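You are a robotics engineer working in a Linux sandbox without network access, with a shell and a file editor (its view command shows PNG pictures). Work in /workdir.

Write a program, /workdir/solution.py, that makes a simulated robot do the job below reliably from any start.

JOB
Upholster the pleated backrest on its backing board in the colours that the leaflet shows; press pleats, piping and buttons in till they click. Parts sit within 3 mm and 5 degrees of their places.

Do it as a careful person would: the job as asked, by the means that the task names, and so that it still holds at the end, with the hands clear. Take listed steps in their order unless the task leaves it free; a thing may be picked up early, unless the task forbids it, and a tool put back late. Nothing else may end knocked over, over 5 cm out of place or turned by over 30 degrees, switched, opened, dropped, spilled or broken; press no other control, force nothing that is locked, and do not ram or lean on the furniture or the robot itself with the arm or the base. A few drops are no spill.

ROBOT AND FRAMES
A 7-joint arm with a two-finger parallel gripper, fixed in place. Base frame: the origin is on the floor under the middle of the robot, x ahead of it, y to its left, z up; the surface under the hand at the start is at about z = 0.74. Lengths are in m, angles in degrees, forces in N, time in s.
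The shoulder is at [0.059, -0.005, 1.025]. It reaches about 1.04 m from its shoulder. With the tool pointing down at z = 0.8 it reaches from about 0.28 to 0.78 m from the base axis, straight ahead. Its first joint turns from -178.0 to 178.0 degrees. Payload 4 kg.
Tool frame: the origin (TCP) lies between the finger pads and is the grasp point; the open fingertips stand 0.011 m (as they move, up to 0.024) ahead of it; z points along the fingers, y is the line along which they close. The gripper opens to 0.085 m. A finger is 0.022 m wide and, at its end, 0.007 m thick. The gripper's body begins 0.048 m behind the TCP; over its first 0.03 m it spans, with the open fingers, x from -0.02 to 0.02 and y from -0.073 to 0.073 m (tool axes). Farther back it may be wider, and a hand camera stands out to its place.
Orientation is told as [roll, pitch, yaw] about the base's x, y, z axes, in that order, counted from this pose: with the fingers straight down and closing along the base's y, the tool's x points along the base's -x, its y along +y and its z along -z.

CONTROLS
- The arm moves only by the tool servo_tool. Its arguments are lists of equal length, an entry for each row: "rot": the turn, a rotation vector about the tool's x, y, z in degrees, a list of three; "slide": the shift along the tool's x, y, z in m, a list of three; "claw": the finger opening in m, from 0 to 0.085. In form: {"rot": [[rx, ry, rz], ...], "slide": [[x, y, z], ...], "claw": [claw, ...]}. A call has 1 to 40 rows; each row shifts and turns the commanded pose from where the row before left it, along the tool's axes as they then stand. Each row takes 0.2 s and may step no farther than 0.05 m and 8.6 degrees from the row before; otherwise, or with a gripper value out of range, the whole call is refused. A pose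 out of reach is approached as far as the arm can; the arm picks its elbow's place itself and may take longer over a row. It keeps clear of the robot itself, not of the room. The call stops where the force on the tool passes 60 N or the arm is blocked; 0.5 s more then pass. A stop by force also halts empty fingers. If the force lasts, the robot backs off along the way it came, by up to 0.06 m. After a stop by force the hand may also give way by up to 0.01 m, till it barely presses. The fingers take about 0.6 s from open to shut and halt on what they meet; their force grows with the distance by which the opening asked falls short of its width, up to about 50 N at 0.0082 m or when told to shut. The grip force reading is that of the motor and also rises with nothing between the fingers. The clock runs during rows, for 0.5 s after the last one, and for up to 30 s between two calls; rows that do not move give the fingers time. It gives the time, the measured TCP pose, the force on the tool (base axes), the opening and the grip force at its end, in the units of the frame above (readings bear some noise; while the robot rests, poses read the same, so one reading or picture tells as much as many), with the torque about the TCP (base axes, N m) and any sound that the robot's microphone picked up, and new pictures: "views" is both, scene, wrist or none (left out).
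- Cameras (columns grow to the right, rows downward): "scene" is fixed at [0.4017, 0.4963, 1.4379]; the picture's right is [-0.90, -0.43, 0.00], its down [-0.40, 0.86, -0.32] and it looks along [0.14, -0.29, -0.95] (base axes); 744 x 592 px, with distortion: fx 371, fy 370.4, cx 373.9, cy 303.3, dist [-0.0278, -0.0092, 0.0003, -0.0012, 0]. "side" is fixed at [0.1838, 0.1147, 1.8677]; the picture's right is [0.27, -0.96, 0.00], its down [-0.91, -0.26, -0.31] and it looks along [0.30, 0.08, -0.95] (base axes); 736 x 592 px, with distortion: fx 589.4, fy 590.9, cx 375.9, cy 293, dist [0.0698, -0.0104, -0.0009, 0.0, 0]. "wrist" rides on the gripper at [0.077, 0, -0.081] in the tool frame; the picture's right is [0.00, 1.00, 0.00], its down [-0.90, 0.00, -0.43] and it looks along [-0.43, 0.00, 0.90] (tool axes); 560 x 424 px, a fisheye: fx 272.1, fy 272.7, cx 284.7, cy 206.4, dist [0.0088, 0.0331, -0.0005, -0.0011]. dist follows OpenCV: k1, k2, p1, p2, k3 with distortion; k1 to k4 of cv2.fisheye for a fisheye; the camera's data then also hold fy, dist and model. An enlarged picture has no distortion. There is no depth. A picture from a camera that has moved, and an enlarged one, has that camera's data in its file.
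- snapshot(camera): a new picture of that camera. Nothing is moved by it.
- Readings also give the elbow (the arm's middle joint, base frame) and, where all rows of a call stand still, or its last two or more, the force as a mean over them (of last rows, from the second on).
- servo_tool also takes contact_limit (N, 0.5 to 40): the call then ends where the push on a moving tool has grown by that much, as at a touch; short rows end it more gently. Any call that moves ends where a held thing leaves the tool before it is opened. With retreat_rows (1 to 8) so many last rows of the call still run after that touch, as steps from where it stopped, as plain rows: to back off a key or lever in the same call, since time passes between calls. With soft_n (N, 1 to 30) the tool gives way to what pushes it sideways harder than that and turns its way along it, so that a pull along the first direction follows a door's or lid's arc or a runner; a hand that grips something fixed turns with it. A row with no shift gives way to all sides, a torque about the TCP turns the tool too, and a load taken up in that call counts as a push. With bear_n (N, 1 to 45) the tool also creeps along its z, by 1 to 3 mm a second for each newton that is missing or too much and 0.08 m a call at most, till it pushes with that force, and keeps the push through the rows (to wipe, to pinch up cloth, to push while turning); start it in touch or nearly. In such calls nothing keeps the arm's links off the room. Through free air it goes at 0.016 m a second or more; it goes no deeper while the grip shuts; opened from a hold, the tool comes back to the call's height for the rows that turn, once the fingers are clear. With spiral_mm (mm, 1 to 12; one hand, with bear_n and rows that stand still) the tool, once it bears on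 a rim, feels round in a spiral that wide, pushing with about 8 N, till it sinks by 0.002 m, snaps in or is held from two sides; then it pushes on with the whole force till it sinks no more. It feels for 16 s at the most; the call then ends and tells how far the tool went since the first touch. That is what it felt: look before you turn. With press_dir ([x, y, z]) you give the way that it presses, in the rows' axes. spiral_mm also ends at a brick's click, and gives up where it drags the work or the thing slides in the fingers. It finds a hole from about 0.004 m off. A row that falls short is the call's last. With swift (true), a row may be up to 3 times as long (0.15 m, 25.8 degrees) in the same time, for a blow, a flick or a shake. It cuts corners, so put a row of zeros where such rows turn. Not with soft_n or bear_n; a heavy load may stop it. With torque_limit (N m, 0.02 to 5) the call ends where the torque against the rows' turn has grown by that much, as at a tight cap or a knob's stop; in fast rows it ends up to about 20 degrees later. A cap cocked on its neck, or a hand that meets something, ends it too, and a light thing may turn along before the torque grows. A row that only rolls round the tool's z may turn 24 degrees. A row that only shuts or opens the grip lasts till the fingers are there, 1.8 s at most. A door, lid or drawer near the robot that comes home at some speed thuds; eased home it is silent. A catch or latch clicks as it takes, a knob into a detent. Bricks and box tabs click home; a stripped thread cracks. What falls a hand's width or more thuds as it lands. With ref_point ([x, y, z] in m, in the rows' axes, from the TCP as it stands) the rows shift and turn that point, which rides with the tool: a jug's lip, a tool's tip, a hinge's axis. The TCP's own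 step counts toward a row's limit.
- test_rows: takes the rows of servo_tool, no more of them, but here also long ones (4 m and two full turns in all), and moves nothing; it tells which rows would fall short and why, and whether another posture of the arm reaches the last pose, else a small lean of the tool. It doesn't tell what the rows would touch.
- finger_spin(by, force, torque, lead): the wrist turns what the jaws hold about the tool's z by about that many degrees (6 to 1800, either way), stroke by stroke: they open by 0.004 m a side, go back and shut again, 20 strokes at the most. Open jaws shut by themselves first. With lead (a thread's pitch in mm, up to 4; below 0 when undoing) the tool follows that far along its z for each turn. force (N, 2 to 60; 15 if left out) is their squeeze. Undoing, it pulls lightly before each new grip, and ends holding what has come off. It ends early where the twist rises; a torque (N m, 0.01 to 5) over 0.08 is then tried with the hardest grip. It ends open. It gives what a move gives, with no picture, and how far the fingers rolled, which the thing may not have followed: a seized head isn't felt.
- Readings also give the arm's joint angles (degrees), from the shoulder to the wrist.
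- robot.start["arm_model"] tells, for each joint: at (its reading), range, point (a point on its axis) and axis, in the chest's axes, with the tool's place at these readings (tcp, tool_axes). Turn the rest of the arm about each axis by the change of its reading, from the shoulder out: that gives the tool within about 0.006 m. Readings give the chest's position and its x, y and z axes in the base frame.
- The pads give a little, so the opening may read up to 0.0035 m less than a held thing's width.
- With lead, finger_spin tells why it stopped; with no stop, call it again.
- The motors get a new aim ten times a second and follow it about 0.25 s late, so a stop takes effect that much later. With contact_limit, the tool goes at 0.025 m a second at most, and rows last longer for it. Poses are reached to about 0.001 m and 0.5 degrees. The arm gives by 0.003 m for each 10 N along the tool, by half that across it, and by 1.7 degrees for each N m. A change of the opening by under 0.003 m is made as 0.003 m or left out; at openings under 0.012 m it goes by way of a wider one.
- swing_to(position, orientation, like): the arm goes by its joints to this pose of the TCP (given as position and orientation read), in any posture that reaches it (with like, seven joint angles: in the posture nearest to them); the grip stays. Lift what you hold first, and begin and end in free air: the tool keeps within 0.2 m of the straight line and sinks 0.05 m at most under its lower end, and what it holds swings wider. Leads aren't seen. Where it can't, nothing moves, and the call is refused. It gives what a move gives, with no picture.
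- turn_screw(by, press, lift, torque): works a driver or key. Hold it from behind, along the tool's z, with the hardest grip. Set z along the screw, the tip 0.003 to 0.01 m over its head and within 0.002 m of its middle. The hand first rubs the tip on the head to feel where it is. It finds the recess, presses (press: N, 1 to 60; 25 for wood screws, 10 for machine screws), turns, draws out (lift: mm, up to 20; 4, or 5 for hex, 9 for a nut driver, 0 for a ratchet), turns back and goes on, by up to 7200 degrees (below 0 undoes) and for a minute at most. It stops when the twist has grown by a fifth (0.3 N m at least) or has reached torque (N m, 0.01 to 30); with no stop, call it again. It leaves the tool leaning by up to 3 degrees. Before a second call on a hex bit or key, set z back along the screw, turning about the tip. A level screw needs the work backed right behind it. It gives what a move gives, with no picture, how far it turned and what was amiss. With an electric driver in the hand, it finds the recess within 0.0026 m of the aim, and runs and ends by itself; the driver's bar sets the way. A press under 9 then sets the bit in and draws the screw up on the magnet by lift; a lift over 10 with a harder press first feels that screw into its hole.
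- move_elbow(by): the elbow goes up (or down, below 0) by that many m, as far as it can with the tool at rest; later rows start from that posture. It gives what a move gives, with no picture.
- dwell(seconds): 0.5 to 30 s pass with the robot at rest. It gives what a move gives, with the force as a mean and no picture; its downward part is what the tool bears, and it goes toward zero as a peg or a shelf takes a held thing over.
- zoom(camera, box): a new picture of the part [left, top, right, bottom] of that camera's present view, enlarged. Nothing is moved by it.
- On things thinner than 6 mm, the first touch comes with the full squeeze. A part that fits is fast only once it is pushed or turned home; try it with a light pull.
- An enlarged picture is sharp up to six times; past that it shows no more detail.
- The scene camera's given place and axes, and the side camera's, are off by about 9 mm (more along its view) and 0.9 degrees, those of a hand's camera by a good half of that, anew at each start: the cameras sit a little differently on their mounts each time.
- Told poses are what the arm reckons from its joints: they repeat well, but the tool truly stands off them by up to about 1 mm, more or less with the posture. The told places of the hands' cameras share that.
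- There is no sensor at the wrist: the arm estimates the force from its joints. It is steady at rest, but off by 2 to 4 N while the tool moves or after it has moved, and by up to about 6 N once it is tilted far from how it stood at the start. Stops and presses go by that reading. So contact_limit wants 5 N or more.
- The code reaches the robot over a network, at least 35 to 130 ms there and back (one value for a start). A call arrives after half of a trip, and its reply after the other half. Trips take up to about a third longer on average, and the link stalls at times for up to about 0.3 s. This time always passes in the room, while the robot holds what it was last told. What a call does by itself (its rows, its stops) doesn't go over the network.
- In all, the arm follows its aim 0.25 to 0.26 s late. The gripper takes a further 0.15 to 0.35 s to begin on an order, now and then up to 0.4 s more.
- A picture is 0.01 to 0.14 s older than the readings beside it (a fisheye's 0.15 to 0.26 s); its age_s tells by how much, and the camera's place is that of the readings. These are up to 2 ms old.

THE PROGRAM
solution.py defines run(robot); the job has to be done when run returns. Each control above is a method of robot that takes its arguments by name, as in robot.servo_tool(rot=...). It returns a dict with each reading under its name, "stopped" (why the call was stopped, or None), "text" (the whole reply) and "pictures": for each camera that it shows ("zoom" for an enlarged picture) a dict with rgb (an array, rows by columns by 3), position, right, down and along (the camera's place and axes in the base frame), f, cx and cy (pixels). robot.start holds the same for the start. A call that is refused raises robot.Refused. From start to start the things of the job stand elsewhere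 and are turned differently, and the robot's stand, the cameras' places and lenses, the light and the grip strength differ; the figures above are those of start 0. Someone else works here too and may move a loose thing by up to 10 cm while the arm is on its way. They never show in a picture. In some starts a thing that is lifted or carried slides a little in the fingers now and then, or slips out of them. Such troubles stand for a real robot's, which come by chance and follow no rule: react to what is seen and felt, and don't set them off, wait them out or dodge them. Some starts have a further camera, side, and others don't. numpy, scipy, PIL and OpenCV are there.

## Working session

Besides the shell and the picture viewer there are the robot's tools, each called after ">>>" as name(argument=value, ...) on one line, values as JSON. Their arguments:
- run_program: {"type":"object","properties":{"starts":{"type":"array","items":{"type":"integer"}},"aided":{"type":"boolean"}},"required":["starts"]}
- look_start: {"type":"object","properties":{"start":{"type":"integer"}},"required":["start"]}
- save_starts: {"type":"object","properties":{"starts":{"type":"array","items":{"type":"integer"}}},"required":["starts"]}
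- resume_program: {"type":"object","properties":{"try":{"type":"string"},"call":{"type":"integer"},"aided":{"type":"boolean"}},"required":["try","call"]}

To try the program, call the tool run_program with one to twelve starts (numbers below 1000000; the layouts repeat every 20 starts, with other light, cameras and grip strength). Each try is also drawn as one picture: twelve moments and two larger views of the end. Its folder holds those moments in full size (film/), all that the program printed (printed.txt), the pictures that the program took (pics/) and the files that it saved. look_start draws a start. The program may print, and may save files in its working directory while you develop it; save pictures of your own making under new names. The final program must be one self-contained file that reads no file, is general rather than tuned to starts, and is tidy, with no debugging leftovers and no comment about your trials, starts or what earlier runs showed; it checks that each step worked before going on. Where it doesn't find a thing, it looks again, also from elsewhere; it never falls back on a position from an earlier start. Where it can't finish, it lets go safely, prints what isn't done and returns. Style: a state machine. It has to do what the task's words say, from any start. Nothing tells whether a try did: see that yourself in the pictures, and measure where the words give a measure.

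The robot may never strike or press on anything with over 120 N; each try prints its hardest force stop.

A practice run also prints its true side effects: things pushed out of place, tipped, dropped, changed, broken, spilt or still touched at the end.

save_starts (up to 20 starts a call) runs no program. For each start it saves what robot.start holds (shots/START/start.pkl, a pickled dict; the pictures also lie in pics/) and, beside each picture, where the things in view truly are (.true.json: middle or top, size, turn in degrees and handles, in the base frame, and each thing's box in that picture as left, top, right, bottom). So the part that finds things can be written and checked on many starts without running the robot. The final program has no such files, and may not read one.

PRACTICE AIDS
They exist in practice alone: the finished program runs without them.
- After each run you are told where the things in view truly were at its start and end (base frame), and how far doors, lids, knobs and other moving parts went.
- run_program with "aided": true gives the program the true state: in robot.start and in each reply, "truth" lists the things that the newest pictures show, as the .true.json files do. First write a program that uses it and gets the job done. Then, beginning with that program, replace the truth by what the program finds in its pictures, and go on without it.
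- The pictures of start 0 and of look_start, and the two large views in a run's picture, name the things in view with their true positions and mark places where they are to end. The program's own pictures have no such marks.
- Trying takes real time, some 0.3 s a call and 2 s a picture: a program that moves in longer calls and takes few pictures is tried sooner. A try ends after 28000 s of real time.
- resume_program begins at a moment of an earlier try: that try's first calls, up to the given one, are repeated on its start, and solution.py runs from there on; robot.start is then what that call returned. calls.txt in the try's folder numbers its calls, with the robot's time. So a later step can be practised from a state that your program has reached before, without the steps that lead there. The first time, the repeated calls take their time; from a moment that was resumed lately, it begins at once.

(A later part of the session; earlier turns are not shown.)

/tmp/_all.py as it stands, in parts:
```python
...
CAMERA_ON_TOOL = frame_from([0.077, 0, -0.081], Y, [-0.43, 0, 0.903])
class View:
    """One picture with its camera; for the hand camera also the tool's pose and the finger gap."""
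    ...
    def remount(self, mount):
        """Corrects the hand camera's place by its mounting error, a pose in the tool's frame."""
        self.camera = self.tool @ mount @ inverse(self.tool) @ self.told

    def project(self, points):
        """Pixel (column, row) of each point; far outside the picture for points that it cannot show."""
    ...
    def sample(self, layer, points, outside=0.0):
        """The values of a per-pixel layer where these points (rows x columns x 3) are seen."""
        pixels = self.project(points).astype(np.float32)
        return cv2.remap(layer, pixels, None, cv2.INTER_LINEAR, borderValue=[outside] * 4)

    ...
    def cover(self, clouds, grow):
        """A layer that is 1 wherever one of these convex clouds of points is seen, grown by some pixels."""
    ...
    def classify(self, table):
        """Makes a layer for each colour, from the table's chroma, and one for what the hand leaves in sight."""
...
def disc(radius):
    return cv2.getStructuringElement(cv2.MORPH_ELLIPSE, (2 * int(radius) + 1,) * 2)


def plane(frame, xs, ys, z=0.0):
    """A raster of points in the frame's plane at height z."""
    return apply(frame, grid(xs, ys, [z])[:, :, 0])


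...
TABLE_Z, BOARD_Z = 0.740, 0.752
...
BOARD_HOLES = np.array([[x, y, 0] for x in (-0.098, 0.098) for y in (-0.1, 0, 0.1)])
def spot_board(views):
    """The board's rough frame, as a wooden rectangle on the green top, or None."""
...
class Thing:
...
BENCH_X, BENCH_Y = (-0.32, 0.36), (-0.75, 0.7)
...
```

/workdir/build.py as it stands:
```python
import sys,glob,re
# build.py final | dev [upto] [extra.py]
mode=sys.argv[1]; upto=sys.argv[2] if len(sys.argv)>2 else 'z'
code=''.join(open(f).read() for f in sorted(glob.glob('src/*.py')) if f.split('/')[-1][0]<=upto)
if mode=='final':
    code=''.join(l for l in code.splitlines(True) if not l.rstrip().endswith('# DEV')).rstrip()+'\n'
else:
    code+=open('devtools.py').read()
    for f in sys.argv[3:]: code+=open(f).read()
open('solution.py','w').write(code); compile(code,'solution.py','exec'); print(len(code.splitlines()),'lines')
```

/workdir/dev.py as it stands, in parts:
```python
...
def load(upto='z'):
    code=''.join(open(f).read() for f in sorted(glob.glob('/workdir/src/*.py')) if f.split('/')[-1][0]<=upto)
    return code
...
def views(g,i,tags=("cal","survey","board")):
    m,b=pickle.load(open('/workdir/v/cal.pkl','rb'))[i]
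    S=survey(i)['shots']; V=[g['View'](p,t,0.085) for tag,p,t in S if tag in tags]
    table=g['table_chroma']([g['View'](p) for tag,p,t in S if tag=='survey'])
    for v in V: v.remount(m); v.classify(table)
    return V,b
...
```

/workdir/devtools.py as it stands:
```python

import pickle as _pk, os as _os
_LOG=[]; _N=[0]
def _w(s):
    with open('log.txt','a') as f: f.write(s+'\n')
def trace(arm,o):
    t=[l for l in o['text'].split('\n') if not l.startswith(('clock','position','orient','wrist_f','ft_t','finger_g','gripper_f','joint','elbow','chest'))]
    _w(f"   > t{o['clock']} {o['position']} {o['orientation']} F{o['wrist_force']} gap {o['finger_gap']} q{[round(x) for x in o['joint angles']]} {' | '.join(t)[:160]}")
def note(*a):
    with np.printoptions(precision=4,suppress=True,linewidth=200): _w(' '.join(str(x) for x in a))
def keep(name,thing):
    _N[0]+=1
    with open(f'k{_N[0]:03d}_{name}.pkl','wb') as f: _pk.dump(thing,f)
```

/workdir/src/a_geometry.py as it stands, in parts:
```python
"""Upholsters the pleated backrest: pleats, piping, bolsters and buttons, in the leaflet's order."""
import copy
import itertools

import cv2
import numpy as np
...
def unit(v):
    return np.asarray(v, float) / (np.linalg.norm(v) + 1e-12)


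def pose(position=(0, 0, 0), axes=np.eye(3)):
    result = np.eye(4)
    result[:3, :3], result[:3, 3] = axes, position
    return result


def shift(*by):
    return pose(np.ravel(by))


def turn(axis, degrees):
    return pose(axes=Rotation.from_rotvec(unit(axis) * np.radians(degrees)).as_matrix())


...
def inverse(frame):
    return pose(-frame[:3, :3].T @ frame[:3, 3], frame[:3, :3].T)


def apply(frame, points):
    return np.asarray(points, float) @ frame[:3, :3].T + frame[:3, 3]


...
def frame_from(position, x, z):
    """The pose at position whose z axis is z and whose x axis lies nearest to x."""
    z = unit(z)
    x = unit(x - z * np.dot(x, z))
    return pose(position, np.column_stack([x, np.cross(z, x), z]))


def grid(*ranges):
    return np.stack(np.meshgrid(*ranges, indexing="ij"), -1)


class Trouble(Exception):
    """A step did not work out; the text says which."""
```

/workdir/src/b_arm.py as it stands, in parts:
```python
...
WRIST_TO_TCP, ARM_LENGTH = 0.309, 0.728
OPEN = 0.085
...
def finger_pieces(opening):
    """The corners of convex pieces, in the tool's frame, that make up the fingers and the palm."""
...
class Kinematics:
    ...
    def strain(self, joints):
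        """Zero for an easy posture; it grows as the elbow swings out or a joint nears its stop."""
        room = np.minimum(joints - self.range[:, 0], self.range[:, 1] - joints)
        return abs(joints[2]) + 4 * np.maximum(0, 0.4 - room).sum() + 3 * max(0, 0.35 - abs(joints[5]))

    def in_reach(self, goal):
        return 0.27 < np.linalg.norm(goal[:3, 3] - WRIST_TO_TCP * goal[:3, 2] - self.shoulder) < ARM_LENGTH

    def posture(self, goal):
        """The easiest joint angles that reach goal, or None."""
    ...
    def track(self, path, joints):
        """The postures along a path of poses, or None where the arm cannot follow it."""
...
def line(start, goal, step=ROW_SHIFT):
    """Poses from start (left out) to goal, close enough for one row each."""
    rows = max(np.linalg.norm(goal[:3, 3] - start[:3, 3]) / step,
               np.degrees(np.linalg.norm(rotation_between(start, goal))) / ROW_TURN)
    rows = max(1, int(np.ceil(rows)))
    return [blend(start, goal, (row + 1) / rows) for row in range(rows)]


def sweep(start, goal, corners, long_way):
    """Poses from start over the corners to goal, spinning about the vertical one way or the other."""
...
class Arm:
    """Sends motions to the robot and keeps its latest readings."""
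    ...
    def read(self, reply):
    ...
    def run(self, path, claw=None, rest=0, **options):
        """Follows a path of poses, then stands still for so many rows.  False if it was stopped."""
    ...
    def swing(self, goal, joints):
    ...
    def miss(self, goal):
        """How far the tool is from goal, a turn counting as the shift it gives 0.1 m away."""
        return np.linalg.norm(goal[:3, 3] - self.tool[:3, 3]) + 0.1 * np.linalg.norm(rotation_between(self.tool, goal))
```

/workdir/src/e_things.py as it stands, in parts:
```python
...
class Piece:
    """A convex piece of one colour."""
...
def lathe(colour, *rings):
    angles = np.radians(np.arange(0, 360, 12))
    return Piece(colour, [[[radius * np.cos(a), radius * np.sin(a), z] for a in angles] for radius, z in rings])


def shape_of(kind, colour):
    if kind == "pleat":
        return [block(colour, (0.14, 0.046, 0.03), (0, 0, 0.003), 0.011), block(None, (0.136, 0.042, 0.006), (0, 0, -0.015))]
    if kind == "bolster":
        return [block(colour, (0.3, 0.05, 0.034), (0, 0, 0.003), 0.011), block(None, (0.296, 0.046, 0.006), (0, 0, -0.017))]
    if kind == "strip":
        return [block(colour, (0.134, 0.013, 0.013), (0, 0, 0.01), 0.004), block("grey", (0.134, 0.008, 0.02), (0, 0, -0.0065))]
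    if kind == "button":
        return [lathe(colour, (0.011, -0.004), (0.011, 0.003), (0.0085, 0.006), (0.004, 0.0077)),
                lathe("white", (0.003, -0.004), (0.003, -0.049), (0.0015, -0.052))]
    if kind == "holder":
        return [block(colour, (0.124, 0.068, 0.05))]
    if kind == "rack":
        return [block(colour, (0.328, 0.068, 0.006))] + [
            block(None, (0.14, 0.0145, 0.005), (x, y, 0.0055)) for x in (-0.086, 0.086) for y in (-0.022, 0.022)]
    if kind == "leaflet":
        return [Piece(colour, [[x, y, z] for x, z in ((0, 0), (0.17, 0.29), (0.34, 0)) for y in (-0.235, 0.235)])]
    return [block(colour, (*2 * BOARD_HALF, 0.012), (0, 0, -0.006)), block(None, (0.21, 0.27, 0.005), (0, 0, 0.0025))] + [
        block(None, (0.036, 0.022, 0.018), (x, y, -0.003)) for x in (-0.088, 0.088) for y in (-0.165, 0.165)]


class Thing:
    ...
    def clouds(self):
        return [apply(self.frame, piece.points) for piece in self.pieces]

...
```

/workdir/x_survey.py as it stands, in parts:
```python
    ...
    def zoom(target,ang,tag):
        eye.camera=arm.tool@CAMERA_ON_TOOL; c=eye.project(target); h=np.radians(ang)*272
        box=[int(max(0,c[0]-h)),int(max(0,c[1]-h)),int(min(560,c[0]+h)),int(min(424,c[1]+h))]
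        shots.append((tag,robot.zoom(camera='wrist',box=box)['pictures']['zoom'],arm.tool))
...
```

View /workdir/start0/pics/000_side.png

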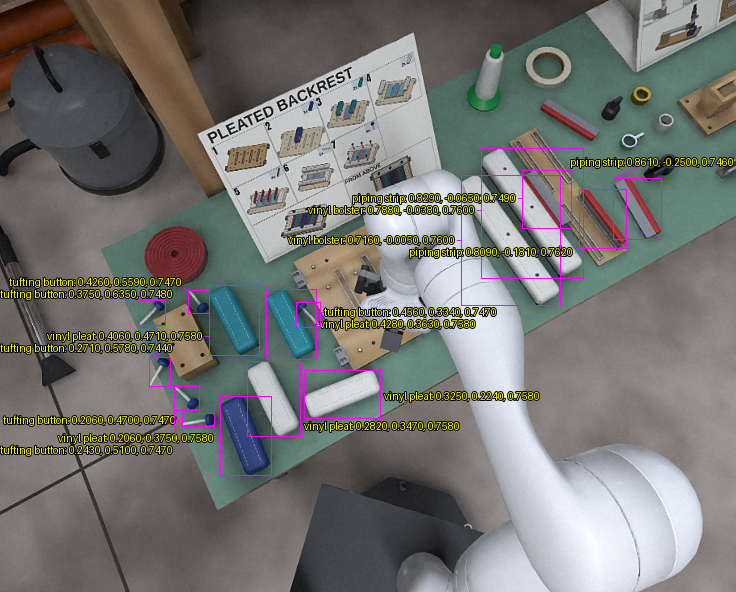

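```bash
cd /workdir && cat exp_button.py | head -80; cat montage.py; ls runs | tail -30; python3 - <<'E'
import json
for t in json.load(open('/workdir/shots/0/pics/000_side.true.json'))['things']: print(t)
E
```

```text
import numpy as np, pickle
from scipy.spatial.transform import Rotation as Rot
R0=np.diag([-1.,1.,-1.])
def rpy2R(o): return Rot.from_euler('xyz',o,degrees=True).as_matrix()@R0
def R2rpy(R): return Rot.from_matrix(R@R0).as_euler('xyz',degrees=True)
def rod(a,t):
    K=np.array([[0,-a[2],a[1]],[a[2],0,-a[0]],[-a[1],a[0],0]]); return np.eye(3)+np.sin(t)*K+(1-np.cos(t))*K@K
class Kin:
    def __init__(s,start):
        m=start['arm_model']; s.at=np.radians(m['at']); s.lim=np.radians(m['range'])
        c=np.array(start['chest position']); s.pt=np.array(m['point'])+c
        s.ax=np.array(m['axis']); s.ax/=np.linalg.norm(s.ax,axis=1)[:,None]
        s.tcp=np.array(m['tcp'])+c; s.R=np.array(m['tool_axes']).T
    def fk(s,q):
        R=np.eye(3); t=np.zeros(3); P=[];A=[]
        for i in range(7):
            P.append(R@s.pt[i]+t); A.append(R@s.ax[i])
            Ri=rod(s.ax[i],q[i]-s.at[i]); t=t+R@(s.pt[i]-Ri@s.pt[i]); R=R@Ri
        return R@s.tcp+t,R@s.R,np.array(P),np.array(A)
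    def ik(s,p,R,q0,pref=None,iters=80):
        q=np.array(q0,float); lo=s.lim[:,0]+0.05; hi=s.lim[:,1]-0.05
        for it in range(iters):
            t,Rc,P,A=s.fk(q)
            e=np.r_[p-t,0.3*Rot.from_matrix(R@Rc.T).as_rotvec()]
            J=np.vstack([np.cross(A,t-P).T,0.3*A.T])
            Ji=J.T@np.linalg.inv(J@J.T+1e-4*np.eye(6))
            g=np.zeros(7); g[2]=-0.3*q[2]
            g+=-np.maximum(0,q-(hi-0.3))*2+np.maximum(0,(lo+0.3)-q)*2
            d=Ji@e+(np.eye(7)-Ji@J)@g*(0.5 if it<iters-15 else 0)
            d*=min(1,0.3/np.abs(d).max()) if np.abs(d).max()>0 else 1
            q=np.clip(q+d,lo,hi)
        return q,np.linalg.norm(e)
    def solve(s,p,R):
        az=np.arctan2(p[1],p[0]-0.06); best=None
        for q7 in (-2,0,2):
            q,e=s.ik(p,R,[az,0.7,0,1.4,0,1.0,q7])
            c=e*1000+abs(q[2])+0.3*abs(q[4])
            if best is None or c<best[0]: best=(c,q,e)
        return best[1],best[2]
import numpy as np, cv2, pickle
def tipz(g): return 0.0105+np.sqrt(.0575**2-(.037-(.0854-g)/2)**2)-.044
def brief(o):
    t=[l for l in o['text'].split('\n') if not l.startswith(('clock','position','orient','wrist_f','ft_t','finger_g','gripper_f','joint','elbow','chest'))]
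    return f"{o['position']} {o['orientation']} F{o['wrist_force']} T{o['ft_torque']} gap {o['finger_gap']} {o['gripper_force']} t{o['clock']} {' | '.join(t)[:200]}"
class Arm:
    def __init__(s,robot):
        s.r=robot; s.k=Kin(robot.start); s.claw=0.085; s.upd(robot.start); s.quiet=True
    def upd(s,o):
        s.last=o; s.p=np.array(o['position']); s.R=rpy2R(o['orientation']); s.q=np.radians(o['joint angles']); return o
    def go(s,p,R=None,claw=None,step=0.045,tag=None,n=1,**kw):
        R=s.R if R is None else R
        claw=s.claw if claw is None else claw; s.claw=claw
        p=np.array(p,float); rv=Rot.from_matrix(s.R.T@R).as_rotvec()
        n=int(max(n,np.ceil(np.linalg.norm(p-s.p)/step),np.ceil(np.degrees(np.linalg.norm(rv))/8.0)))
        rot=[];sl=[];Rc=s.R.copy()
        for i in range(n):
            sl.append((Rc.T@(p-s.p)/n).tolist()); rot.append(np.degrees(rv/n).tolist()); Rc=Rc@Rot.from_rotvec(rv/n).as_matrix()
        o=s.upd(s.r.servo_tool(rot=rot,slide=sl,claw=[claw]*n,**kw))
        if tag or o['stopped'] or 'sound' in o['text']: print(tag,brief(o))
        return o
    def still(s,claw=None,n=1,tag=None,**kw):
        claw=s.claw if claw is None else claw; s.claw=claw
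        o=s.upd(s.r.servo_tool(rot=[[0,0,0]]*n,slide=[[0,0,0]]*n,claw=[claw]*n,**kw))
        if tag or o['stopped'] or 'sound' in o['text']: print(tag,brief(o))
        return o
    def swing(s,p,R,tag=None):
        q,e=s.k.solve(np.array(p,float),R)
        o=s.upd(s.r.swing_to(position=[float(x) for x in p],orientation=[float(x) for x in R2rpy(R)],like=np.degrees(q).tolist()))
        if tag or o['stopped']: print(tag,brief(o),o['joint angles'])
        return o
    def zoom(s,half=150,c=(285,206)):
        return s.r.zoom(camera='wrist',box=[c[0]-half,c[1]-half,c[0]+half,c[1]+half])
    def ext(s,cam,P,half=40):
        c=s.r.start['pictures'].get(cam) or s.r.snapshot(camera=cam)['pictures'][cam]; d=np.array(P)-c['position']; x=d@c['right']/(d@c['along'])*c['f']+c['cx']; y=d@c['down']/(d@c['along'])*c['f']+c['cy']
        return s.r.zoom(camera=cam,box=[int(max(0,x-half)),int(max(0,y-half)),int(x+half),int(y+half)])
def cam_pose(target,dist,az,el):
    R=rpy2R([0,el-64.5,az]); along=R@np.array([-0.43,0,0.903]); c=np.array(target)-dist*along
    return c-R@np.array([0.077,0,-0.081]),R
def run(robot):
    robot.start.setdefault('arm_model',{'at': [-0.14, 26.79, 34.92, 75.47, -15.09, 82.34, -145.8], 'range': [[-175.0, 175.0], [-126.0, 126.0], [-175.0, 175.0], [2.0, 145.0], [-175.0, 175.0], [-117.0, 117.0], [-175.0, 175.0]], 'point': [[0.06, 0.0, -0.1284], [0.06, -0.0054, 0.0], [0.1548, -0.012, 0.1878], [0.2529, -0.007, 0.374], [0.4271, -0.1177, 0.3444], [0.5141, -0.1764, 0.3302], [0.5141, -0.1762, 0.1628]], 'axis': [[0.0, 0.0, 1.0], [0.0024, 1.0, 0.0], [-0.4507, 0.0011, -0.8927], [0.513, 0.8187, -0.258], [-0.8202, 0.5561, 0.1338], [0.5612, 0.8277, 0.0], [0.0005, -0.0003, 1.0]], 'slides': [False, False, False, False, False, False, False], 'tcp': [0.5141, -0.1762, 0.0207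], 'tool_axes': [[-1.0, -0.0011, 0.0005], [-0.0011, 1.0, 0.0003], [-0.0005, 0.0003, -1.0]]}); robot.start.setdefault('pictures',{}); a=Arm(robot); a.claw=0.054
import sys, cv2, numpy as np
def montage(files, cols, out, scale=1.0):
    ims=[cv2.imread(f) if isinstance(f,str) else f for f in files]
    ims=[cv2.resize(i,None,fx=scale,fy=scale,interpolation=cv2.INTER_AREA if scale<1 else cv2.INTER_CUBIC) for i in ims]
    h=max(i.shape[0] for i in ims); w=max(i.shape[1] for i in ims)
    rows=(len(ims)+cols-1)//cols
    M=np.zeros((rows*h,cols*w,3),np.uint8)
    for k,i in enumerate(ims):
        r,c=divmod(k,cols); M[r*h:r*h+i.shape[0],c*w:c*w+i.shape[1]]=i
    cv2.imwrite(out,M)
if __name__=='__main__':
    montage(sys.argv[4:],int(sys.argv[2]),sys.argv[1],float(sys.argv[3]))
005_start7
006_start7
007_start7
008_start7
009_start7
010_start7
011_start7
012_start7
013_start0
013_start13
014_start0
014_start1
014_start2
014_start3
014_start4
014_start5
014_start6
014_start7
014_start8
014_start9
015_start10
015_start11
015_start12
015_start13
015_start14
015_start15
015_start16
015_start17
015_start18
015_start19
{'name': 'vinyl bolster', 'centre': [0.716, -0.005, 0.76], 'size': [0.05, 0.3, 0.04], 'yaw': -44.0, 'tilt': 0, 'foot_top_z': [0.74, 0.78], 'box': [461, 175, 560, 305]}
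{'name': 'vinyl bolster', 'centre': [0.788, -0.038, 0.76], 'size': [0.05, 0.3, 0.04], 'yaw': -45.0, 'tilt': 0, 'foot_top_z': [0.74, 0.78], 'box': [481, 148, 583, 278]}
{'name': 'vinyl pleat', 'centre': [0.325, 0.224, 0.758], 'size': [0.046, 0.14, 0.036], 'yaw': -143.0, 'tilt': 0, 'foot_top_z': [0.74, 0.776], 'box': [304, 370, 380, 418]}
{'name': 'vinyl pleat', 'centre': [0.406, 0.471, 0.758], 'size': [0.046, 0.14, 0.036], 'yaw': -45.0, 'tilt': 0, 'foot_top_z': [0.74, 0.776], 'box': [209, 285, 259, 355]}
{'name': 'vinyl pleat', 'centre': [0.206, 0.375, 0.758], 'size': [0.046, 0.14, 0.036], 'yaw': -49.0, 'tilt': 0, 'foot_top_z': [0.74, 0.776], 'box': [220, 396, 271, 475]}
{'name': 'vinyl pleat', 'centre': [0.428, 0.363, 0.758], 'size': [0.046, 0.14, 0.036], 'yaw': -46.0, 'tilt': 0, 'foot_top_z': [0.74, 0.776], 'box': [266, 289, 316, 359]}
{'name': 'vinyl pleat', 'centre': [0.282, 0.347, 0.758], 'size': [0.046, 0.14, 0.036], 'yaw': -45.0, 'tilt': 0, 'foot_top_z': [0.74, 0.776], 'box': [247, 361, 300, 436]}
{'name': 'tufting button', 'centre': [0.456, 0.334, 0.747], 'size': [0.022, 0.022, 0.06], 'yaw': 148.0, 'tilt': 81, 'foot_top_z': [0.73, 0.765], 'box': [296, 302, 320, 327]}
{'name': 'tufting button', 'centre': [0.206, 0.47, 0.747], 'size': [0.022, 0.022, 0.06], 'yaw': 173.0, 'tilt': 81, 'foot_top_z': [0.729, 0.766], 'box': [182, 413, 214, 426]}
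{'name': 'tufting button', 'centre': [0.271, 0.578, 0.744], 'size': [0.022, 0.022, 0.06], 'yaw': -156.0, 'tilt': 72, 'foot_top_z': [0.722, 0.766], 'box': [149, 357, 170, 386]}
{'name': 'tufting button', 'centre': [0.243, 0.51, 0.747], 'size': [0.022, 0.022, 0.06], 'yaw': 124.0, 'tilt': 81, 'foot_top_z': [0.729, 0.766], 'box': [174, 386, 199, 410]}
{'name': 'tufting button', 'centre': [0.375, 0.635, 0.748], 'size': [0.022, 0.022, 0.06], 'yaw': 152.0, 'tilt': 80, 'foot_top_z': [0.732, 0.764], 'box': [139, 300, 165, 325]}
{'name': 'tufting button', 'centre': [0.426, 0.559, 0.747], 'size': [0.022, 0.022, 0.06], 'yaw': -24.0, 'tilt': 81, 'foot_top_z': [0.727, 0.768], 'box': [188, 290, 209, 313]}
{'name': 'piping strip', 'centre': [0.861, -0.25, 0.746], 'size': [0.013, 0.134, 0.033], 'yaw': 127.0, 'tilt': 82, 'foot_top_z': [0.737, 0.755], 'box': [613, 178, 661, 239]}
{'name': 'piping strip', 'centre': [0.829, -0.065, 0.749], 'size': [0.013, 0.134, 0.033], 'yaw': 135.0, 'tilt': 98, 'foot_top_z': [0.74, 0.757], 'box': [522, 170, 571, 228]}
{'name': 'piping strip', 'centre': [0.809, -0.181, 0.762], 'size': [0.013, 0.134, 0.033], 'yaw': -45.0, 'tilt': 0, 'foot_top_z': [0.746, 0.779], 'box': [579, 189, 626, 248]}
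```

```bash
cd /workdir && python3 - <<'E'
import re
p='src/a_geometry.py'; s=open(p).read()
s=s.replace('''class Trouble(Exception):''','''def skin(corners, step):
    """Points, at most step apart, on the faces of a solid with these 2 x 2 x 2 corners."""
    points = np.reshape(corners, (2, 2, 2, 3))
    for axis in range(3):
        first, last = np.take(points, [0], axis), np.take(points, [1], axis)
        count = int(np.ceil(np.linalg.norm(last - first, axis=-1).max() / step)) + 1
        points = first + np.linspace(0, 1, count).reshape([-1 if k == axis else 1 for k in range(4)]) * (last - first)
    outside = np.ones(points.shape[:3], bool)
    outside[1:-1, 1:-1, 1:-1] = False
    return points[outside]


class Trouble(Exception):''')
s=s.replace("import copy\nimport itertools\n","import copy\nimport functools\nimport itertools\n").replace("from scipy.spatial.transform","from scipy.spatial import ConvexHull\nfrom scipy.spatial.transform")
open(p,'w').write(s)
p='src/e_things.py'; s=open(p).read()
s=s.replace('''[Piece(colour, [[x, y, z] for x, z in ((0, 0), (0.17, 0.29), (0.34, 0)) for y in (-0.235, 0.235)])]''','''[Piece(colour, skin([[[[x, y, z] for x in xs] for y in (-0.235, 0.235)]
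                                    for z, xs in ((0, (0, 0.34)), (0.29, (0.165, 0.175)))], 0.03))]''')
open(p,'w').write(s)
E
cat > src/g_relief.py <<'E'
# ---------------------------------------------------------------------------------------------
# Room for the hand: the height of everything on the bench, on a raster in the board's frame
# ---------------------------------------------------------------------------------------------

CELL, COARSE = 0.001, 5
ORIGIN = np.array([BENCH_X[0], BENCH_Y[0]])
RASTER = (round((BENCH_X[1] - BENCH_X[0]) / CELL), round((BENCH_Y[1] - BENCH_Y[0]) / CELL))
BODY_MARGIN, UNSEEN_HEIGHT = 0.009, 0.08
HAND_BODY = np.concatenate([skin(grid(*box), 0.018) for box in (
    ((0.062, 0.1), (-0.018, 0.018), (-0.118, -0.078)), ((-0.055, -0.02), (-0.017, 0.017), (-0.135, -0.09)),
    ((0.04, 0.092), (-0.045, 0.045), (-0.17, -0.15)), ((-0.036, 0.036), (-0.05, 0.05), (-0.13, -0.08)))]
    + [lathe(None, *[(0.047, z) for z in np.arange(-0.37, -0.12, 0.03)]).points[::3]])


@functools.lru_cache(64)
def hand_points(opening):
    """Points on the fingertips, and on the rest of the hand, in the tool's frame."""
    pieces = finger_pieces(opening)
    return (np.concatenate([skin(piece, 0.006) for piece in pieces[:4]]),
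            np.concatenate([skin(piece, 0.014) for piece in pieces[4:]] + [HAND_BODY]))


def top_of(cloud):
    """The raster window that a convex cloud covers, and its heights there."""
    cells = (cloud[:, :2] - ORIGIN) / CELL
    low = np.clip(np.floor(cells.min(0)), 0, np.array(RASTER) - 1).astype(int)
    high = np.clip(np.ceil(cells.max(0)) + 1, low + 1, RASTER).astype(int)
    flat = np.float32(grid(*map(np.arange, low, high)) * CELL + ORIGIN)
    inside = np.zeros(flat.shape[:2], np.uint8)
    cv2.fillConvexPoly(inside, cv2.convexHull((cells - low)[:, ::-1].round().astype(np.int32)), 1)
    heights = np.full(inside.shape, cloud[:, 2].max(), np.float32)
    for a, b, c, d in np.unique(ConvexHull(cloud).equations.round(5), axis=0):
        if c > 0.2:
            heights = np.minimum(heights, -(a * flat[..., 0] + b * flat[..., 1] + d) / c)
    return np.s_[low[0]:high[0], low[1]:high[1]], np.float32((heights + BOARD_Z) * inside)


@functools.lru_cache(256)
def tops_of(thing, board):
    return [top_of(apply(inverse(board.frame), cloud)) for cloud in thing.clouds()]


class Relief:
    """The heights of the ground and of these things."""

    def __init__(self, board, ground, things):
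        self.from_base, self.grown = inverse(board.frame), {0: ground.copy()}
        for thing in things:
            for window, heights in tops_of(thing, board):
                np.maximum(self.grown[0][window], heights, out=self.grown[0][window])

    def under(self, points, margin=0.0):
        """The greatest height within the margin around each point."""
        radius = round(margin / CELL)
        if radius not in self.grown:
            self.grown[radius] = cv2.dilate(self.grown[0], disc(radius))
        cells = ((apply(self.from_base, points)[..., :2] - ORIGIN) / CELL + 0.5).astype(int)
        return self.grown[radius][np.clip(cells[..., 0], 0, RASTER[0] - 1), np.clip(cells[..., 1], 0, RASTER[1] - 1)]

    def overlap(self, frames, points, margin):
        """How far each frame has to rise for these points, which ride on it, to be clear."""
        frames = np.asarray(frames)
        placed = points @ np.swapaxes(frames[..., :3, :3], -1, -2) + frames[..., None, :3, 3]
        return (self.under(placed, margin) - placed[..., 2]).max(-1)

    def rise(self, tools, opening, margin):
        """How far each tool pose has to rise for the hand to be clear."""
        tips, body = hand_points(round(opening, 4))
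        return np.maximum(self.overlap(tools, tips, margin), self.overlap(tools, body, BODY_MARGIN) + 0.003)


def coarse_plane(board, z):
    return plane(board, *[ORIGIN[k] + CELL * (np.arange(0, RASTER[k], COARSE) + COARSE // 2) for k in (0, 1)], z - BOARD_Z)


def table_top(views, board):
    """Which cells of the coarse raster lie on the table."""
    points = coarse_plane(board, TABLE_Z)
    green = np.max([view.sample(view.layers["green"] * view.layers["sight"], points) for view in views], 0) > 0.6
    cells = np.argwhere(ndimage.binary_opening(green, iterations=2))
    return cv2.fillConvexPoly(np.zeros(green.shape, np.uint8), cv2.convexHull(np.int32(cells[:, ::-1])), 1) > 0


def ground_of(views, board, table, things):
    """The heights of the table and of whatever stands on it besides these things, carved from the views."""
    free = [np.maximum(view.layers["green"], view.cover([c for thing in things for c in thing.clouds()], 3)) for view in views]
    solid, heights = ndimage.binary_erosion(table, iterations=2), np.zeros(table.shape)
    for level in np.arange(0.005, 0.16, 0.01):
        points = coarse_plane(board, TABLE_Z + level)
        sights = [view.sample(view.layers["sight"], points) > 0.9 for view in views]
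        for view, layer, sight in zip(views, free, sights):
            solid &= ~(sight & (view.sample(layer, points) > 0.4))
        solid &= np.any(sights, 0) | (level < UNSEEN_HEIGHT) | (heights > UNSEEN_HEIGHT)
        solid = ndimage.binary_opening(solid, np.ones((2, 2)))
        heights[solid] = level + 0.01
    return np.kron(np.float32(TABLE_Z + heights), np.ones((COARSE, COARSE), np.float32))


E
cat > src/h_pilot.py <<'E'
# ---------------------------------------------------------------------------------------------
# Going places and looking
# ---------------------------------------------------------------------------------------------

def raised(frame, by):
    return shift(0, 0, by) @ frame


def body_points(thing):
    """Points on a thing's pieces, in its own frame."""
    return np.concatenate([skin(grid(*zip(piece.low, piece.high)), 0.012) for piece in thing.pieces])


def routes(arm, relief, board, goal, load):
    """Paths that take the hand, and the points that it carries, up, across and down to goal; shortest first."""
    ends = apply(inverse(board), [arm.tool[:3, 3], goal[:3, 3]])
    found = []
    for lane, long_way in itertools.product((None, 0.02, -0.06), (0, 1)):
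        corners = [] if lane is None else apply(board, [[lane, y, z] for _, y, z in ends + 0.2 * (ends[::-1] - ends)])
        across = np.array([arm.tool] + sweep(arm.tool, goal, corners, long_way))
        needed = relief.rise(across, max(arm.gap, arm.claw), 0.009)
        if load is not None:
            needed = np.maximum(needed, relief.overlap(across, load, 0.009))
        lowest = ndimage.maximum_filter1d(across[:, 2, 3] + needed + 0.015, 3)
        lowest = np.maximum(lowest, across[:, 2, 3])
        level = np.minimum(np.maximum.accumulate(lowest), np.maximum.accumulate(lowest[::-1])[::-1])
        level = np.max(level - 0.02 * np.abs(np.subtract(*np.indices((len(level),) * 2))), 1)
        stops = [raised(tool, z - tool[2, 3]) for tool, z in zip(across, level)]
        stops = [arm.tool] + stops[level[0] < arm.tool[2, 3] + 0.001:] + [goal] * int(level[-1] > goal[2, 3] + 0.001)
        path = [tool for a, b in zip(stops, stops[1:]) for tool in line(a, b, 0.048)]
        found.append((len(path) + 100 * (level.max() - across[:, 2, 3].max()), path))
    return [path for _, path in sorted(found, key=lambda route: route[0])]


class Pilot:
    """Moves the hand about over the bench and takes its pictures."""

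    def __init__(self, robot):
        self.robot, self.arm = robot, Arm(robot)
        self.lens, self.mount, self.tint = View(robot.start["pictures"]["wrist"]), np.eye(4), None

    def route(self, bench, goal, load=None):
        """The easiest path to goal that the arm can follow, or None."""
        arm, options = self.arm, []
        for path in routes(arm, bench.relief(), bench.frame, goal, load):
            postures = arm.model.track(path, arm.joints)
            if postures:
                strains = [arm.model.strain(joints) for joints in postures]
                options.append((0.03 * len(path) + strains[-1] + 0.3 * max(strains), len(options), path))
                if max(strains) < 1:
                    break
        return min(options)[2] if options else None

    def travel(self, bench, goal, load=None, claw=None):
        """Takes the hand to goal over the bench, by the joints if rows will not do."""
        arm = self.arm
        path = self.route(bench, goal, load)
        if path is not None and not arm.run(path, claw, rest=2):
            raise Trouble("the hand was stopped on its way: " + arm.stopped)
        if arm.miss(goal) > 0.01:
            note("SWING", path is None, arm.miss(goal))  # DEV
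            self.unwind(bench, goal, load)
            path = self.route(bench, goal, load)
            if path is None or not arm.run(path, claw, rest=2) or arm.miss(goal) > 0.01:
                raise Trouble("the arm found no way to a pose")

    def unwind(self, bench, goal, load):
        """Gives the arm a fresh posture, high over the near side of the board."""
        arm = self.arm
        high = shift(apply(bench.frame, [-0.05, 0, 0.3]))
        here = high @ pose(axes=frame_from(np.zeros(3), arm.tool[:3, 0], -Z)[:3, :3])
        path = self.route(bench, here, load)
        arm.run(path or line(arm.tool, raised(arm.tool, max(0.02, high[2, 3] - arm.tool[2, 3]))))
        for side in (goal[:3, 0], bench.frame[:3, 0]):
            there = high @ frame_from(np.zeros(3), side, -Z)
            joints = arm.model.posture(there)
            if joints is not None and arm.swing(there, joints):
                return

    def vantage(self, bench, target, distance, sides, aside=np.zeros(3)):
        """An easy pose from which the camera sees target as steeply as may be, from a point this far aside."""
        arm, options = self.arm, []
        outward = unit((target - arm.model.shoulder) * [1, 1, 0])
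        for (rank, side), back in itertools.product(enumerate(sides), np.arange(-0.12, 0.25, 0.03)):
            eye = target + aside + distance * Z - back * outward
            axes = frame_from(np.zeros(3), side, target - eye) @ turn(Y, 12.5)
            options.append((abs(back - 0.001) + 0.04 * rank, shift(eye) @ axes @ shift(-CAMERA_ON_TOOL[:3, 3])))
        for _, tool in sorted(options, key=lambda option: option[0]):
            if bench.relief().rise(tool, OPEN, 0.009) < -0.015:
                joints = arm.model.posture(tool)
                if joints is not None and arm.model.strain(joints) < 0.9 and arm.model.in_reach(tool, 0.01):
                    return tool
        raise Trouble("there is no pose to look from")

    def take(self, reply, name):
        self.arm.read(reply)
        view = View(reply["pictures"][name], self.arm.tool, self.arm.gap)
        if self.tint is not None:
            self.develop(view)
        return view

    def develop(self, view):
        view.remount(self.mount)
        view.classify(self.tint)

    def wide_view(self):
        return self.take(self.robot.snapshot(camera="wrist"), "wrist")

    def close_view(self, points, least=45):
        """An enlarged picture of these points, at least so many pixels to each side."""
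        self.lens.camera = self.arm.tool @ self.mount @ CAMERA_ON_TOOL
        size, pixels = np.array(self.lens.rgb.shape[1::-1]), self.lens.project(points)
        pixels = np.clip(pixels[np.abs(pixels).max(1) < 5000], 0, size)
        if not len(pixels):
            return self.wide_view()
        half = np.clip(np.ptp(pixels, axis=0).max() / 2 + 12, least, 190)
        middle = np.clip((pixels.min(0) + pixels.max(0)) / 2, half, size - half)
        return self.take(self.robot.zoom(camera="wrist", box=[int(k) for k in np.r_[middle - half, middle + half]]), "zoom")


E
python3 - <<'E'
p='/workdir/src/b_arm.py'; s=open(p).read()
s=s.replace('''    def in_reach(self, goal):
        return 0.27 < np.linalg.norm(goal[:3, 3] - WRIST_TO_TCP * goal[:3, 2] - self.shoulder) < ARM_LENGTH
''','''    def in_reach(self, goal, spare=0.0):
        return 0.27 < np.linalg.norm(goal[:3, 3] - WRIST_TO_TCP * goal[:3, 2] - self.shoulder) < ARM_LENGTH - spare
''')
open(p,'w').write(s)
E
python3 - <<'E'
import pickle,glob
d=pickle.load(open(glob.glob('/workdir/runs/014_start0/k001*')[0],'rb'))
print(d['start'].keys()); print(d['start']['pictures']['wrist'].keys())
E
head -20 runs/014_start0/calls.txt; grep -n -i "snapshot\|zoom" runs/007_start7/printed.txt | head -3
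```

```text
dict_keys(['stopped', 'text', 'clock', 'position', 'orientation', 'wrist_force', 'ft_torque', 'finger_gap', 'gripper_force', 'joint angles', 'elbow', 'chest position', 'chest axes', 'pictures', 'arm_model'])
dict_keys(['position', 'right', 'down', 'along', 'f', 'cx', 'cy', 'fy', 'dist', 'model', 'age_s', 'rgb'])
1 2.7 s servo_tool
2 2.7 s zoom
3 2.8 s snapshot
4 2.8 s zoom
5 6.2 s servo_tool
6 6.3 s snapshot
7 8.1 s servo_tool
8 8.2 s snapshot
9 10.6 s servo_tool
10 10.7 s zoom
11 13.1 s servo_tool
12 13.1 s snapshot
13 15.0 s servo_tool
14 15.1 s snapshot
15 18.6 s servo_tool
16 18.6 s zoom
17 18.7 s snapshot
18 18.7 s zoom
```

```bash
cd /workdir && cat >> src/g_relief.py <<'E'
class Bench:
    """What is known of the bench: fixed things, loose parts, parts in their places, and the ground."""

    def __init__(self, frame):
        self.frame, self.board = frame, Thing("board", "wood", frame)
        self.fixed = [self.board, Thing("leaflet", None, frame @ shift(0.153, 0, TABLE_Z - BOARD_Z))]
        self.stands, self.loose, self.placed = [], [], []
        self.table, self.ground = None, np.full(RASTER, TABLE_Z + UNSEEN_HEIGHT, np.float32)
        self.reliefs = {}

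    def things(self):
        return self.fixed + self.stands + self.loose + self.placed

    def relief(self, without=None):
        things = tuple(thing for thing in self.things() if thing is not without)
        if things not in self.reliefs:
            self.reliefs = dict(list(self.reliefs.items())[-3:])
            self.reliefs[things] = Relief(self.board, self.ground, things)
        return self.reliefs[things]


E
cat > x_survey.py <<'E'
SURVEY = [(0.15, 0.24), (0.15, 0.43), (-0.08, 0.43), (-0.08, 0.22), (-0.08, 0.0), (-0.08, -0.24), (-0.08, -0.48), (0.15, -0.48), (0.15, -0.26)]
def run(robot):
    P=Pilot(robot); arm=P.arm; pics=robot.start['pictures']
    board=spot_board([View(p) for p in pics.values()]); bench=Bench(board); shots=[]
    B=board[:3,:3]; c=board[:3,3]; s=1 if arm.tool[:3,0]@B[:,1]>0 else -1
    def cal(side,dist):
        P.travel(bench,P.vantage(bench,c,dist,[B@side],0.22*dist*B@side)); shots.append(('cal',P.close_view(apply(board,BOARD_HOLES*1.2))))
    def leaf():
        t=apply(board,[0.178,-0.1,0.031]); P.travel(bench,P.vantage(bench,t,0.24,[arm.tool[:3,0],B[:,0]],-0.11*B[:,0])); shots.append(('leaflet',P.close_view(t+0.06*np.array([B[:,1],-B[:,1]]))))
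    cal(s*Y,0.265)
    for u,v in SURVEY[::s]:
        if v==0: cal(X,0.235)
        P.travel(bench,P.vantage(bench,apply(board,[u,v,0]),0.33,[B[:,0],B@unit([1,1,0]),B@unit([1,-1,0])])); shots.append(('survey',P.wide_view()))
    cal(-s*Y,0.265); leaf()
    keep('survey',dict(shots=[(t,dict(v.__dict__,rgb=v.rgb.astype(np.uint8))) for t,v in shots],board=board,start=robot.start))
E
python3 build.py dev h x_survey.py
```

```text
1056 lines
```

>>> run_program(starts=[0,1,11])

```text
start 0: the program crashed; ended at 0 s after 0 calls; force stops 0; side effects: none; picture: runs/016_start0/film.png
truly, at the start (base frame, m): vinyl bolster middle [0.716, -0.005, 0.76], turned -44.0 degrees; vinyl bolster middle [0.788, -0.038, 0.76], turned -45.0 degrees; vinyl pleat middle [0.325, 0.224, 0.758], turned -143.0 degrees; vinyl pleat middle [0.406, 0.471, 0.758], turned -45.0 degrees; vinyl pleat middle [0.206, 0.375, 0.758], turned -49.0 degrees; vinyl pleat middle [0.428, 0.363, 0.758], turned -46.0 degrees; vinyl pleat middle [0.282, 0.347, 0.758], turned -45.0 degrees; tufting button middle [0.456, 0.334, 0.747], turned 148.0 degrees; tufting button middle [0.206, 0.47, 0.747], turned 173.0 degrees; tufting button middle [0.271, 0.578, 0.744], turned -156.0 degrees; tufting button middle [0.243, 0.51, 0.747], turned 124.0 degrees; tufting button middle [0.375, 0.635, 0.748], turned 152.0 degrees; tufting button middle [0.426, 0.559, 0.747], turned -24.0 degrees; piping strip middle [0.861, -0.25, 0.746], turned 127.0 degrees; piping strip middle [0.829, -0.065, 0.749], turned 135.0 degrees; piping strip middle [0.809, -0.181, 0.762], turned -45.0 degrees
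truly, at the end (base frame, m): vinyl bolster middle [0.716, -0.005, 0.76], turned -44.0 degrees; vinyl bolster middle [0.788, -0.038, 0.76], turned -45.0 degrees; vinyl pleat middle [0.325, 0.224, 0.758], turned -143.0 degrees; vinyl pleat middle [0.406, 0.471, 0.758], turned -45.0 degrees; vinyl pleat middle [0.206, 0.375, 0.758], turned -49.0 degrees; vinyl pleat middle [0.428, 0.363, 0.758], turned -46.0 degrees; vinyl pleat middle [0.282, 0.347, 0.758], turned -45.0 degrees; tufting button middle [0.456, 0.334, 0.747], turned 148.0 degrees; tufting button middle [0.206, 0.47, 0.747], turned 173.0 degrees; tufting button middle [0.271, 0.578, 0.744], turned -156.0 degrees; tufting button middle [0.243, 0.51, 0.747], turned 124.0 degrees; tufting button middle [0.375, 0.635, 0.748], turned 152.0 degrees; tufting button middle [0.426, 0.559, 0.747], turned -24.0 degrees; piping strip middle [0.861, -0.25, 0.746], turned 127.0 degrees; piping strip middle [0.829, -0.065, 0.749], turned 135.0 degrees; piping strip middle [0.809, -0.181, 0.762], turned -45.0 degrees
Traceback (most recent call last):
  File "solution.py", line 1051, in run
    cal(s*Y,0.265)
    ~~~^^^^^^^^^^^
  File "solution.py", line 1048, in cal
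    P.travel(bench,P.vantage(bench,c,dist,[B@side],0.22*dist*B@side)); shots.append(('cal',P.close_view(apply(board,BOARD_HOLES*1.2))))
    ~~~~~~~~^^^^^^^^^^^^^^^^^^^^^^^^^^^^^^^^^^^^^^^^^^^^^^^^^^^^^^^^^
  File "solution.py", line 965, in travel
    path = self.route(bench, goal, load)
  File "solution.py", line 953, in route
    for path in routes(arm, bench.relief(), bench.frame, goal, load):
                ~~~~~~^^^^^^^^^^^^^^^^^^^^^^^^^^^^^^^^^^^^^^^^^^^^^^
  File "solution.py", line 937, in routes
    stops = [arm.tool] + stops[level[0] < arm.tool[2, 3] + 0.001:] + [goal] * int(level[-1] > goal[2, 3] + 0.001)
                         ~~~~~^^^^^^^^^^^^^^^^^^^^^^^^^^^^^^^^^^^^
TypeError: slice indices must be integers or None or have an __index__ method

start 1: the program crashed; ended at 0 s after 0 calls; force stops 0; side effects: none; picture: runs/016_start1/film.png
truly, at the start (base frame, m): vinyl bolster middle [0.44, -0.443, 0.76], turned -90.0 degrees; vinyl bolster middle [0.445, -0.537, 0.76], turned -89.0 degrees; vinyl pleat middle [0.321, -0.187, 0.758], turned -15.0 degrees; vinyl pleat middle [0.553, 0.09, 0.758], turned -90.0 degrees; vinyl pleat middle [0.395, 0.176, 0.758], turned -90.0 degrees; vinyl pleat middle [0.57, 0.016, 0.758], turned -90.0 degrees; vinyl pleat middle [0.373, 0.102, 0.758], turned -86.0 degrees; tufting button middle [0.346, 0.22, 0.747], turned -105.0 degrees; tufting button middle [0.432, -0.007, 0.747], turned 141.0 degrees; tufting button middle [0.359, 0.009, 0.747], turned 126.0 degrees; tufting button middle [0.554, 0.134, 0.748], turned -22.0 degrees; tufting button middle [0.429, 0.237, 0.748], turned -163.0 degrees; tufting button middle [0.685, 0.237, 0.747], turned 118.0 degrees; piping strip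 middle [0.551, -0.722, 0.746], turned -101.0 degrees; piping strip middle [0.566, -0.606, 0.762], turned -90.0 degrees; piping strip middle [0.349, -0.724, 0.746], turned -49.0 degrees
truly, at the end (base frame, m): vinyl bolster middle [0.44, -0.443, 0.76], turned -90.0 degrees; vinyl bolster middle [0.445, -0.537, 0.76], turned -89.0 degrees; vinyl pleat middle [0.321, -0.187, 0.758], turned -15.0 degrees; vinyl pleat middle [0.553, 0.09, 0.758], turned -90.0 degrees; vinyl pleat middle [0.395, 0.176, 0.758], turned -90.0 degrees; vinyl pleat middle [0.57, 0.016, 0.758], turned -90.0 degrees; vinyl pleat middle [0.373, 0.102, 0.758], turned -86.0 degrees; tufting button middle [0.346, 0.22, 0.747], turned -105.0 degrees; tufting button middle [0.432, -0.007, 0.747], turned 141.0 degrees; tufting button middle [0.359, 0.009, 0.747], turned 126.0 degrees; tufting button middle [0.554, 0.134, 0.748], turned -22.0 degrees; tufting button middle [0.429, 0.237, 0.748], turned -163.0 degrees; tufting button middle [0.685, 0.237, 0.747], turned 118.0 degrees; piping strip middle [0.551, -0.722, 0.746], turned -101.0 degrees; piping strip middle [0.566, -0.606, 0.762], turned -90.0 degrees; piping strip middle [0.349, -0.724, 0.746], turned -49.0 degrees
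Traceback (most recent call last):
  File "solution.py", line 1051, in run
    cal(s*Y,0.265)
    ~~~^^^^^^^^^^^
  File "solution.py", line 1048, in cal
    P.travel(bench,P.vantage(bench,c,dist,[B@side],0.22*dist*B@side)); shots.append(('cal',P.close_view(apply(board,BOARD_HOLES*1.2))))
    ~~~~~~~~^^^^^^^^^^^^^^^^^^^^^^^^^^^^^^^^^^^^^^^^^^^^^^^^^^^^^^^^^
  File "solution.py", line 965, in travel
    path = self.route(bench, goal, load)
  File "solution.py", line 953, in route
    for path in routes(arm, bench.relief(), bench.frame, goal, load):
                ~~~~~~^^^^^^^^^^^^^^^^^^^^^^^^^^^^^^^^^^^^^^^^^^^^^^
  File "solution.py", line 937, in routes
    stops = [arm.tool] + stops[level[0] < arm.tool[2, 3] + 0.001:] + [goal] * int(level[-1] > goal[2, 3] + 0.001)
                         ~~~~~^^^^^^^^^^^^^^^^^^^^^^^^^^^^^^^^^^^^
TypeError: slice indices must be integers or None or have an __index__ method

start 11: the program crashed; ended at 0 s after 0 calls; force stops 0; side effects: none; picture: runs/016_start11/film.png
truly, at the start (base frame, m): vinyl bolster middle [0.7, 0.0, 0.76], turned -51.0 degrees; vinyl bolster middle [0.788, -0.038, 0.76], turned -45.0 degrees; vinyl pleat middle [0.318, 0.291, 0.758], turned -51.0 degrees; vinyl pleat middle [0.39, 0.465, 0.758], turned -49.0 degrees; vinyl pleat middle [0.226, 0.404, 0.758], turned -45.0 degrees; vinyl pleat middle [0.446, 0.401, 0.758], turned -37.0 degrees; vinyl pleat middle [0.258, 0.337, 0.758], turned 133.0 degrees; tufting button middle [0.226, 0.489, 0.747], turned -72.0 degrees; tufting button middle [0.248, 0.535, 0.747], turned 156.0 degrees; tufting button middle [0.371, 0.661, 0.746], turned 65.0 degrees; tufting button middle [0.362, 0.137, 0.748], turned -148.0 degrees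; tufting button middle [0.161, 0.406, 0.748], turned 44.0 degrees; tufting button middle [0.423, 0.575, 0.748], turned 124.0 degrees; piping strip middle [0.961, -0.128, 0.746], turned 100.0 degrees; piping strip middle [0.899, -0.028, 0.762], turned -45.0 degrees; piping strip middle [0.826, -0.265, 0.746], turned 103.0 degrees
truly, at the end (base frame, m): vinyl bolster middle [0.7, 0.0, 0.76], turned -51.0 degrees; vinyl bolster middle [0.788, -0.038, 0.76], turned -45.0 degrees; vinyl pleat middle [0.318, 0.291, 0.758], turned -51.0 degrees; vinyl pleat middle [0.39, 0.465, 0.758], turned -49.0 degrees; vinyl pleat middle [0.226, 0.404, 0.758], turned -45.0 degrees; vinyl pleat middle [0.446, 0.401, 0.758], turned -37.0 degrees; vinyl pleat middle [0.258, 0.337, 0.758], turned 133.0 degrees; tufting button middle [0.226, 0.489, 0.747], turned -72.0 degrees; tufting button middle [0.248, 0.535, 0.747], turned 156.0 degrees; tufting button middle [0.371, 0.661, 0.746], turned 65.0 degrees; tufting button middle [0.362, 0.137, 0.748], turned -148.0 degrees; tufting button middle [0.161, 0.406, 0.748], turned 44.0 degrees; tufting button middle [0.423, 0.575, 0.748], turned 124.0 degrees; piping strip middle [0.961, -0.128, 0.746], turned 100.0 degrees; piping strip middle [0.899, -0.028, 0.762], turned -45.0 degrees; piping strip middle [0.826, -0.265, 0.746], turned 103.0 degrees
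Traceback (most recent call last):
  File "solution.py", line 1051, in run
    cal(s*Y,0.265)
    ~~~^^^^^^^^^^^
  File "solution.py", line 1048, in cal
    P.travel(bench,P.vantage(bench,c,dist,[B@side],0.22*dist*B@side)); shots.append(('cal',P.close_view(apply(board,BOARD_HOLES*1.2))))
    ~~~~~~~~^^^^^^^^^^^^^^^^^^^^^^^^^^^^^^^^^^^^^^^^^^^^^^^^^^^^^^^^^
  File "solution.py", line 965, in travel
    path = self.route(bench, goal, load)
  File "solution.py", line 953, in route
    for path in routes(arm, bench.relief(), bench.frame, goal, load):
                ~~~~~~^^^^^^^^^^^^^^^^^^^^^^^^^^^^^^^^^^^^^^^^^^^^^^
  File "solution.py", line 937, in routes
    stops = [arm.tool] + stops[level[0] < arm.tool[2, 3] + 0.001:] + [goal] * int(level[-1] > goal[2, 3] + 0.001)
                         ~~~~~^^^^^^^^^^^^^^^^^^^^^^^^^^^^^^^^^^^^
TypeError: slice indices must be integers or None or have an __index__ method
```

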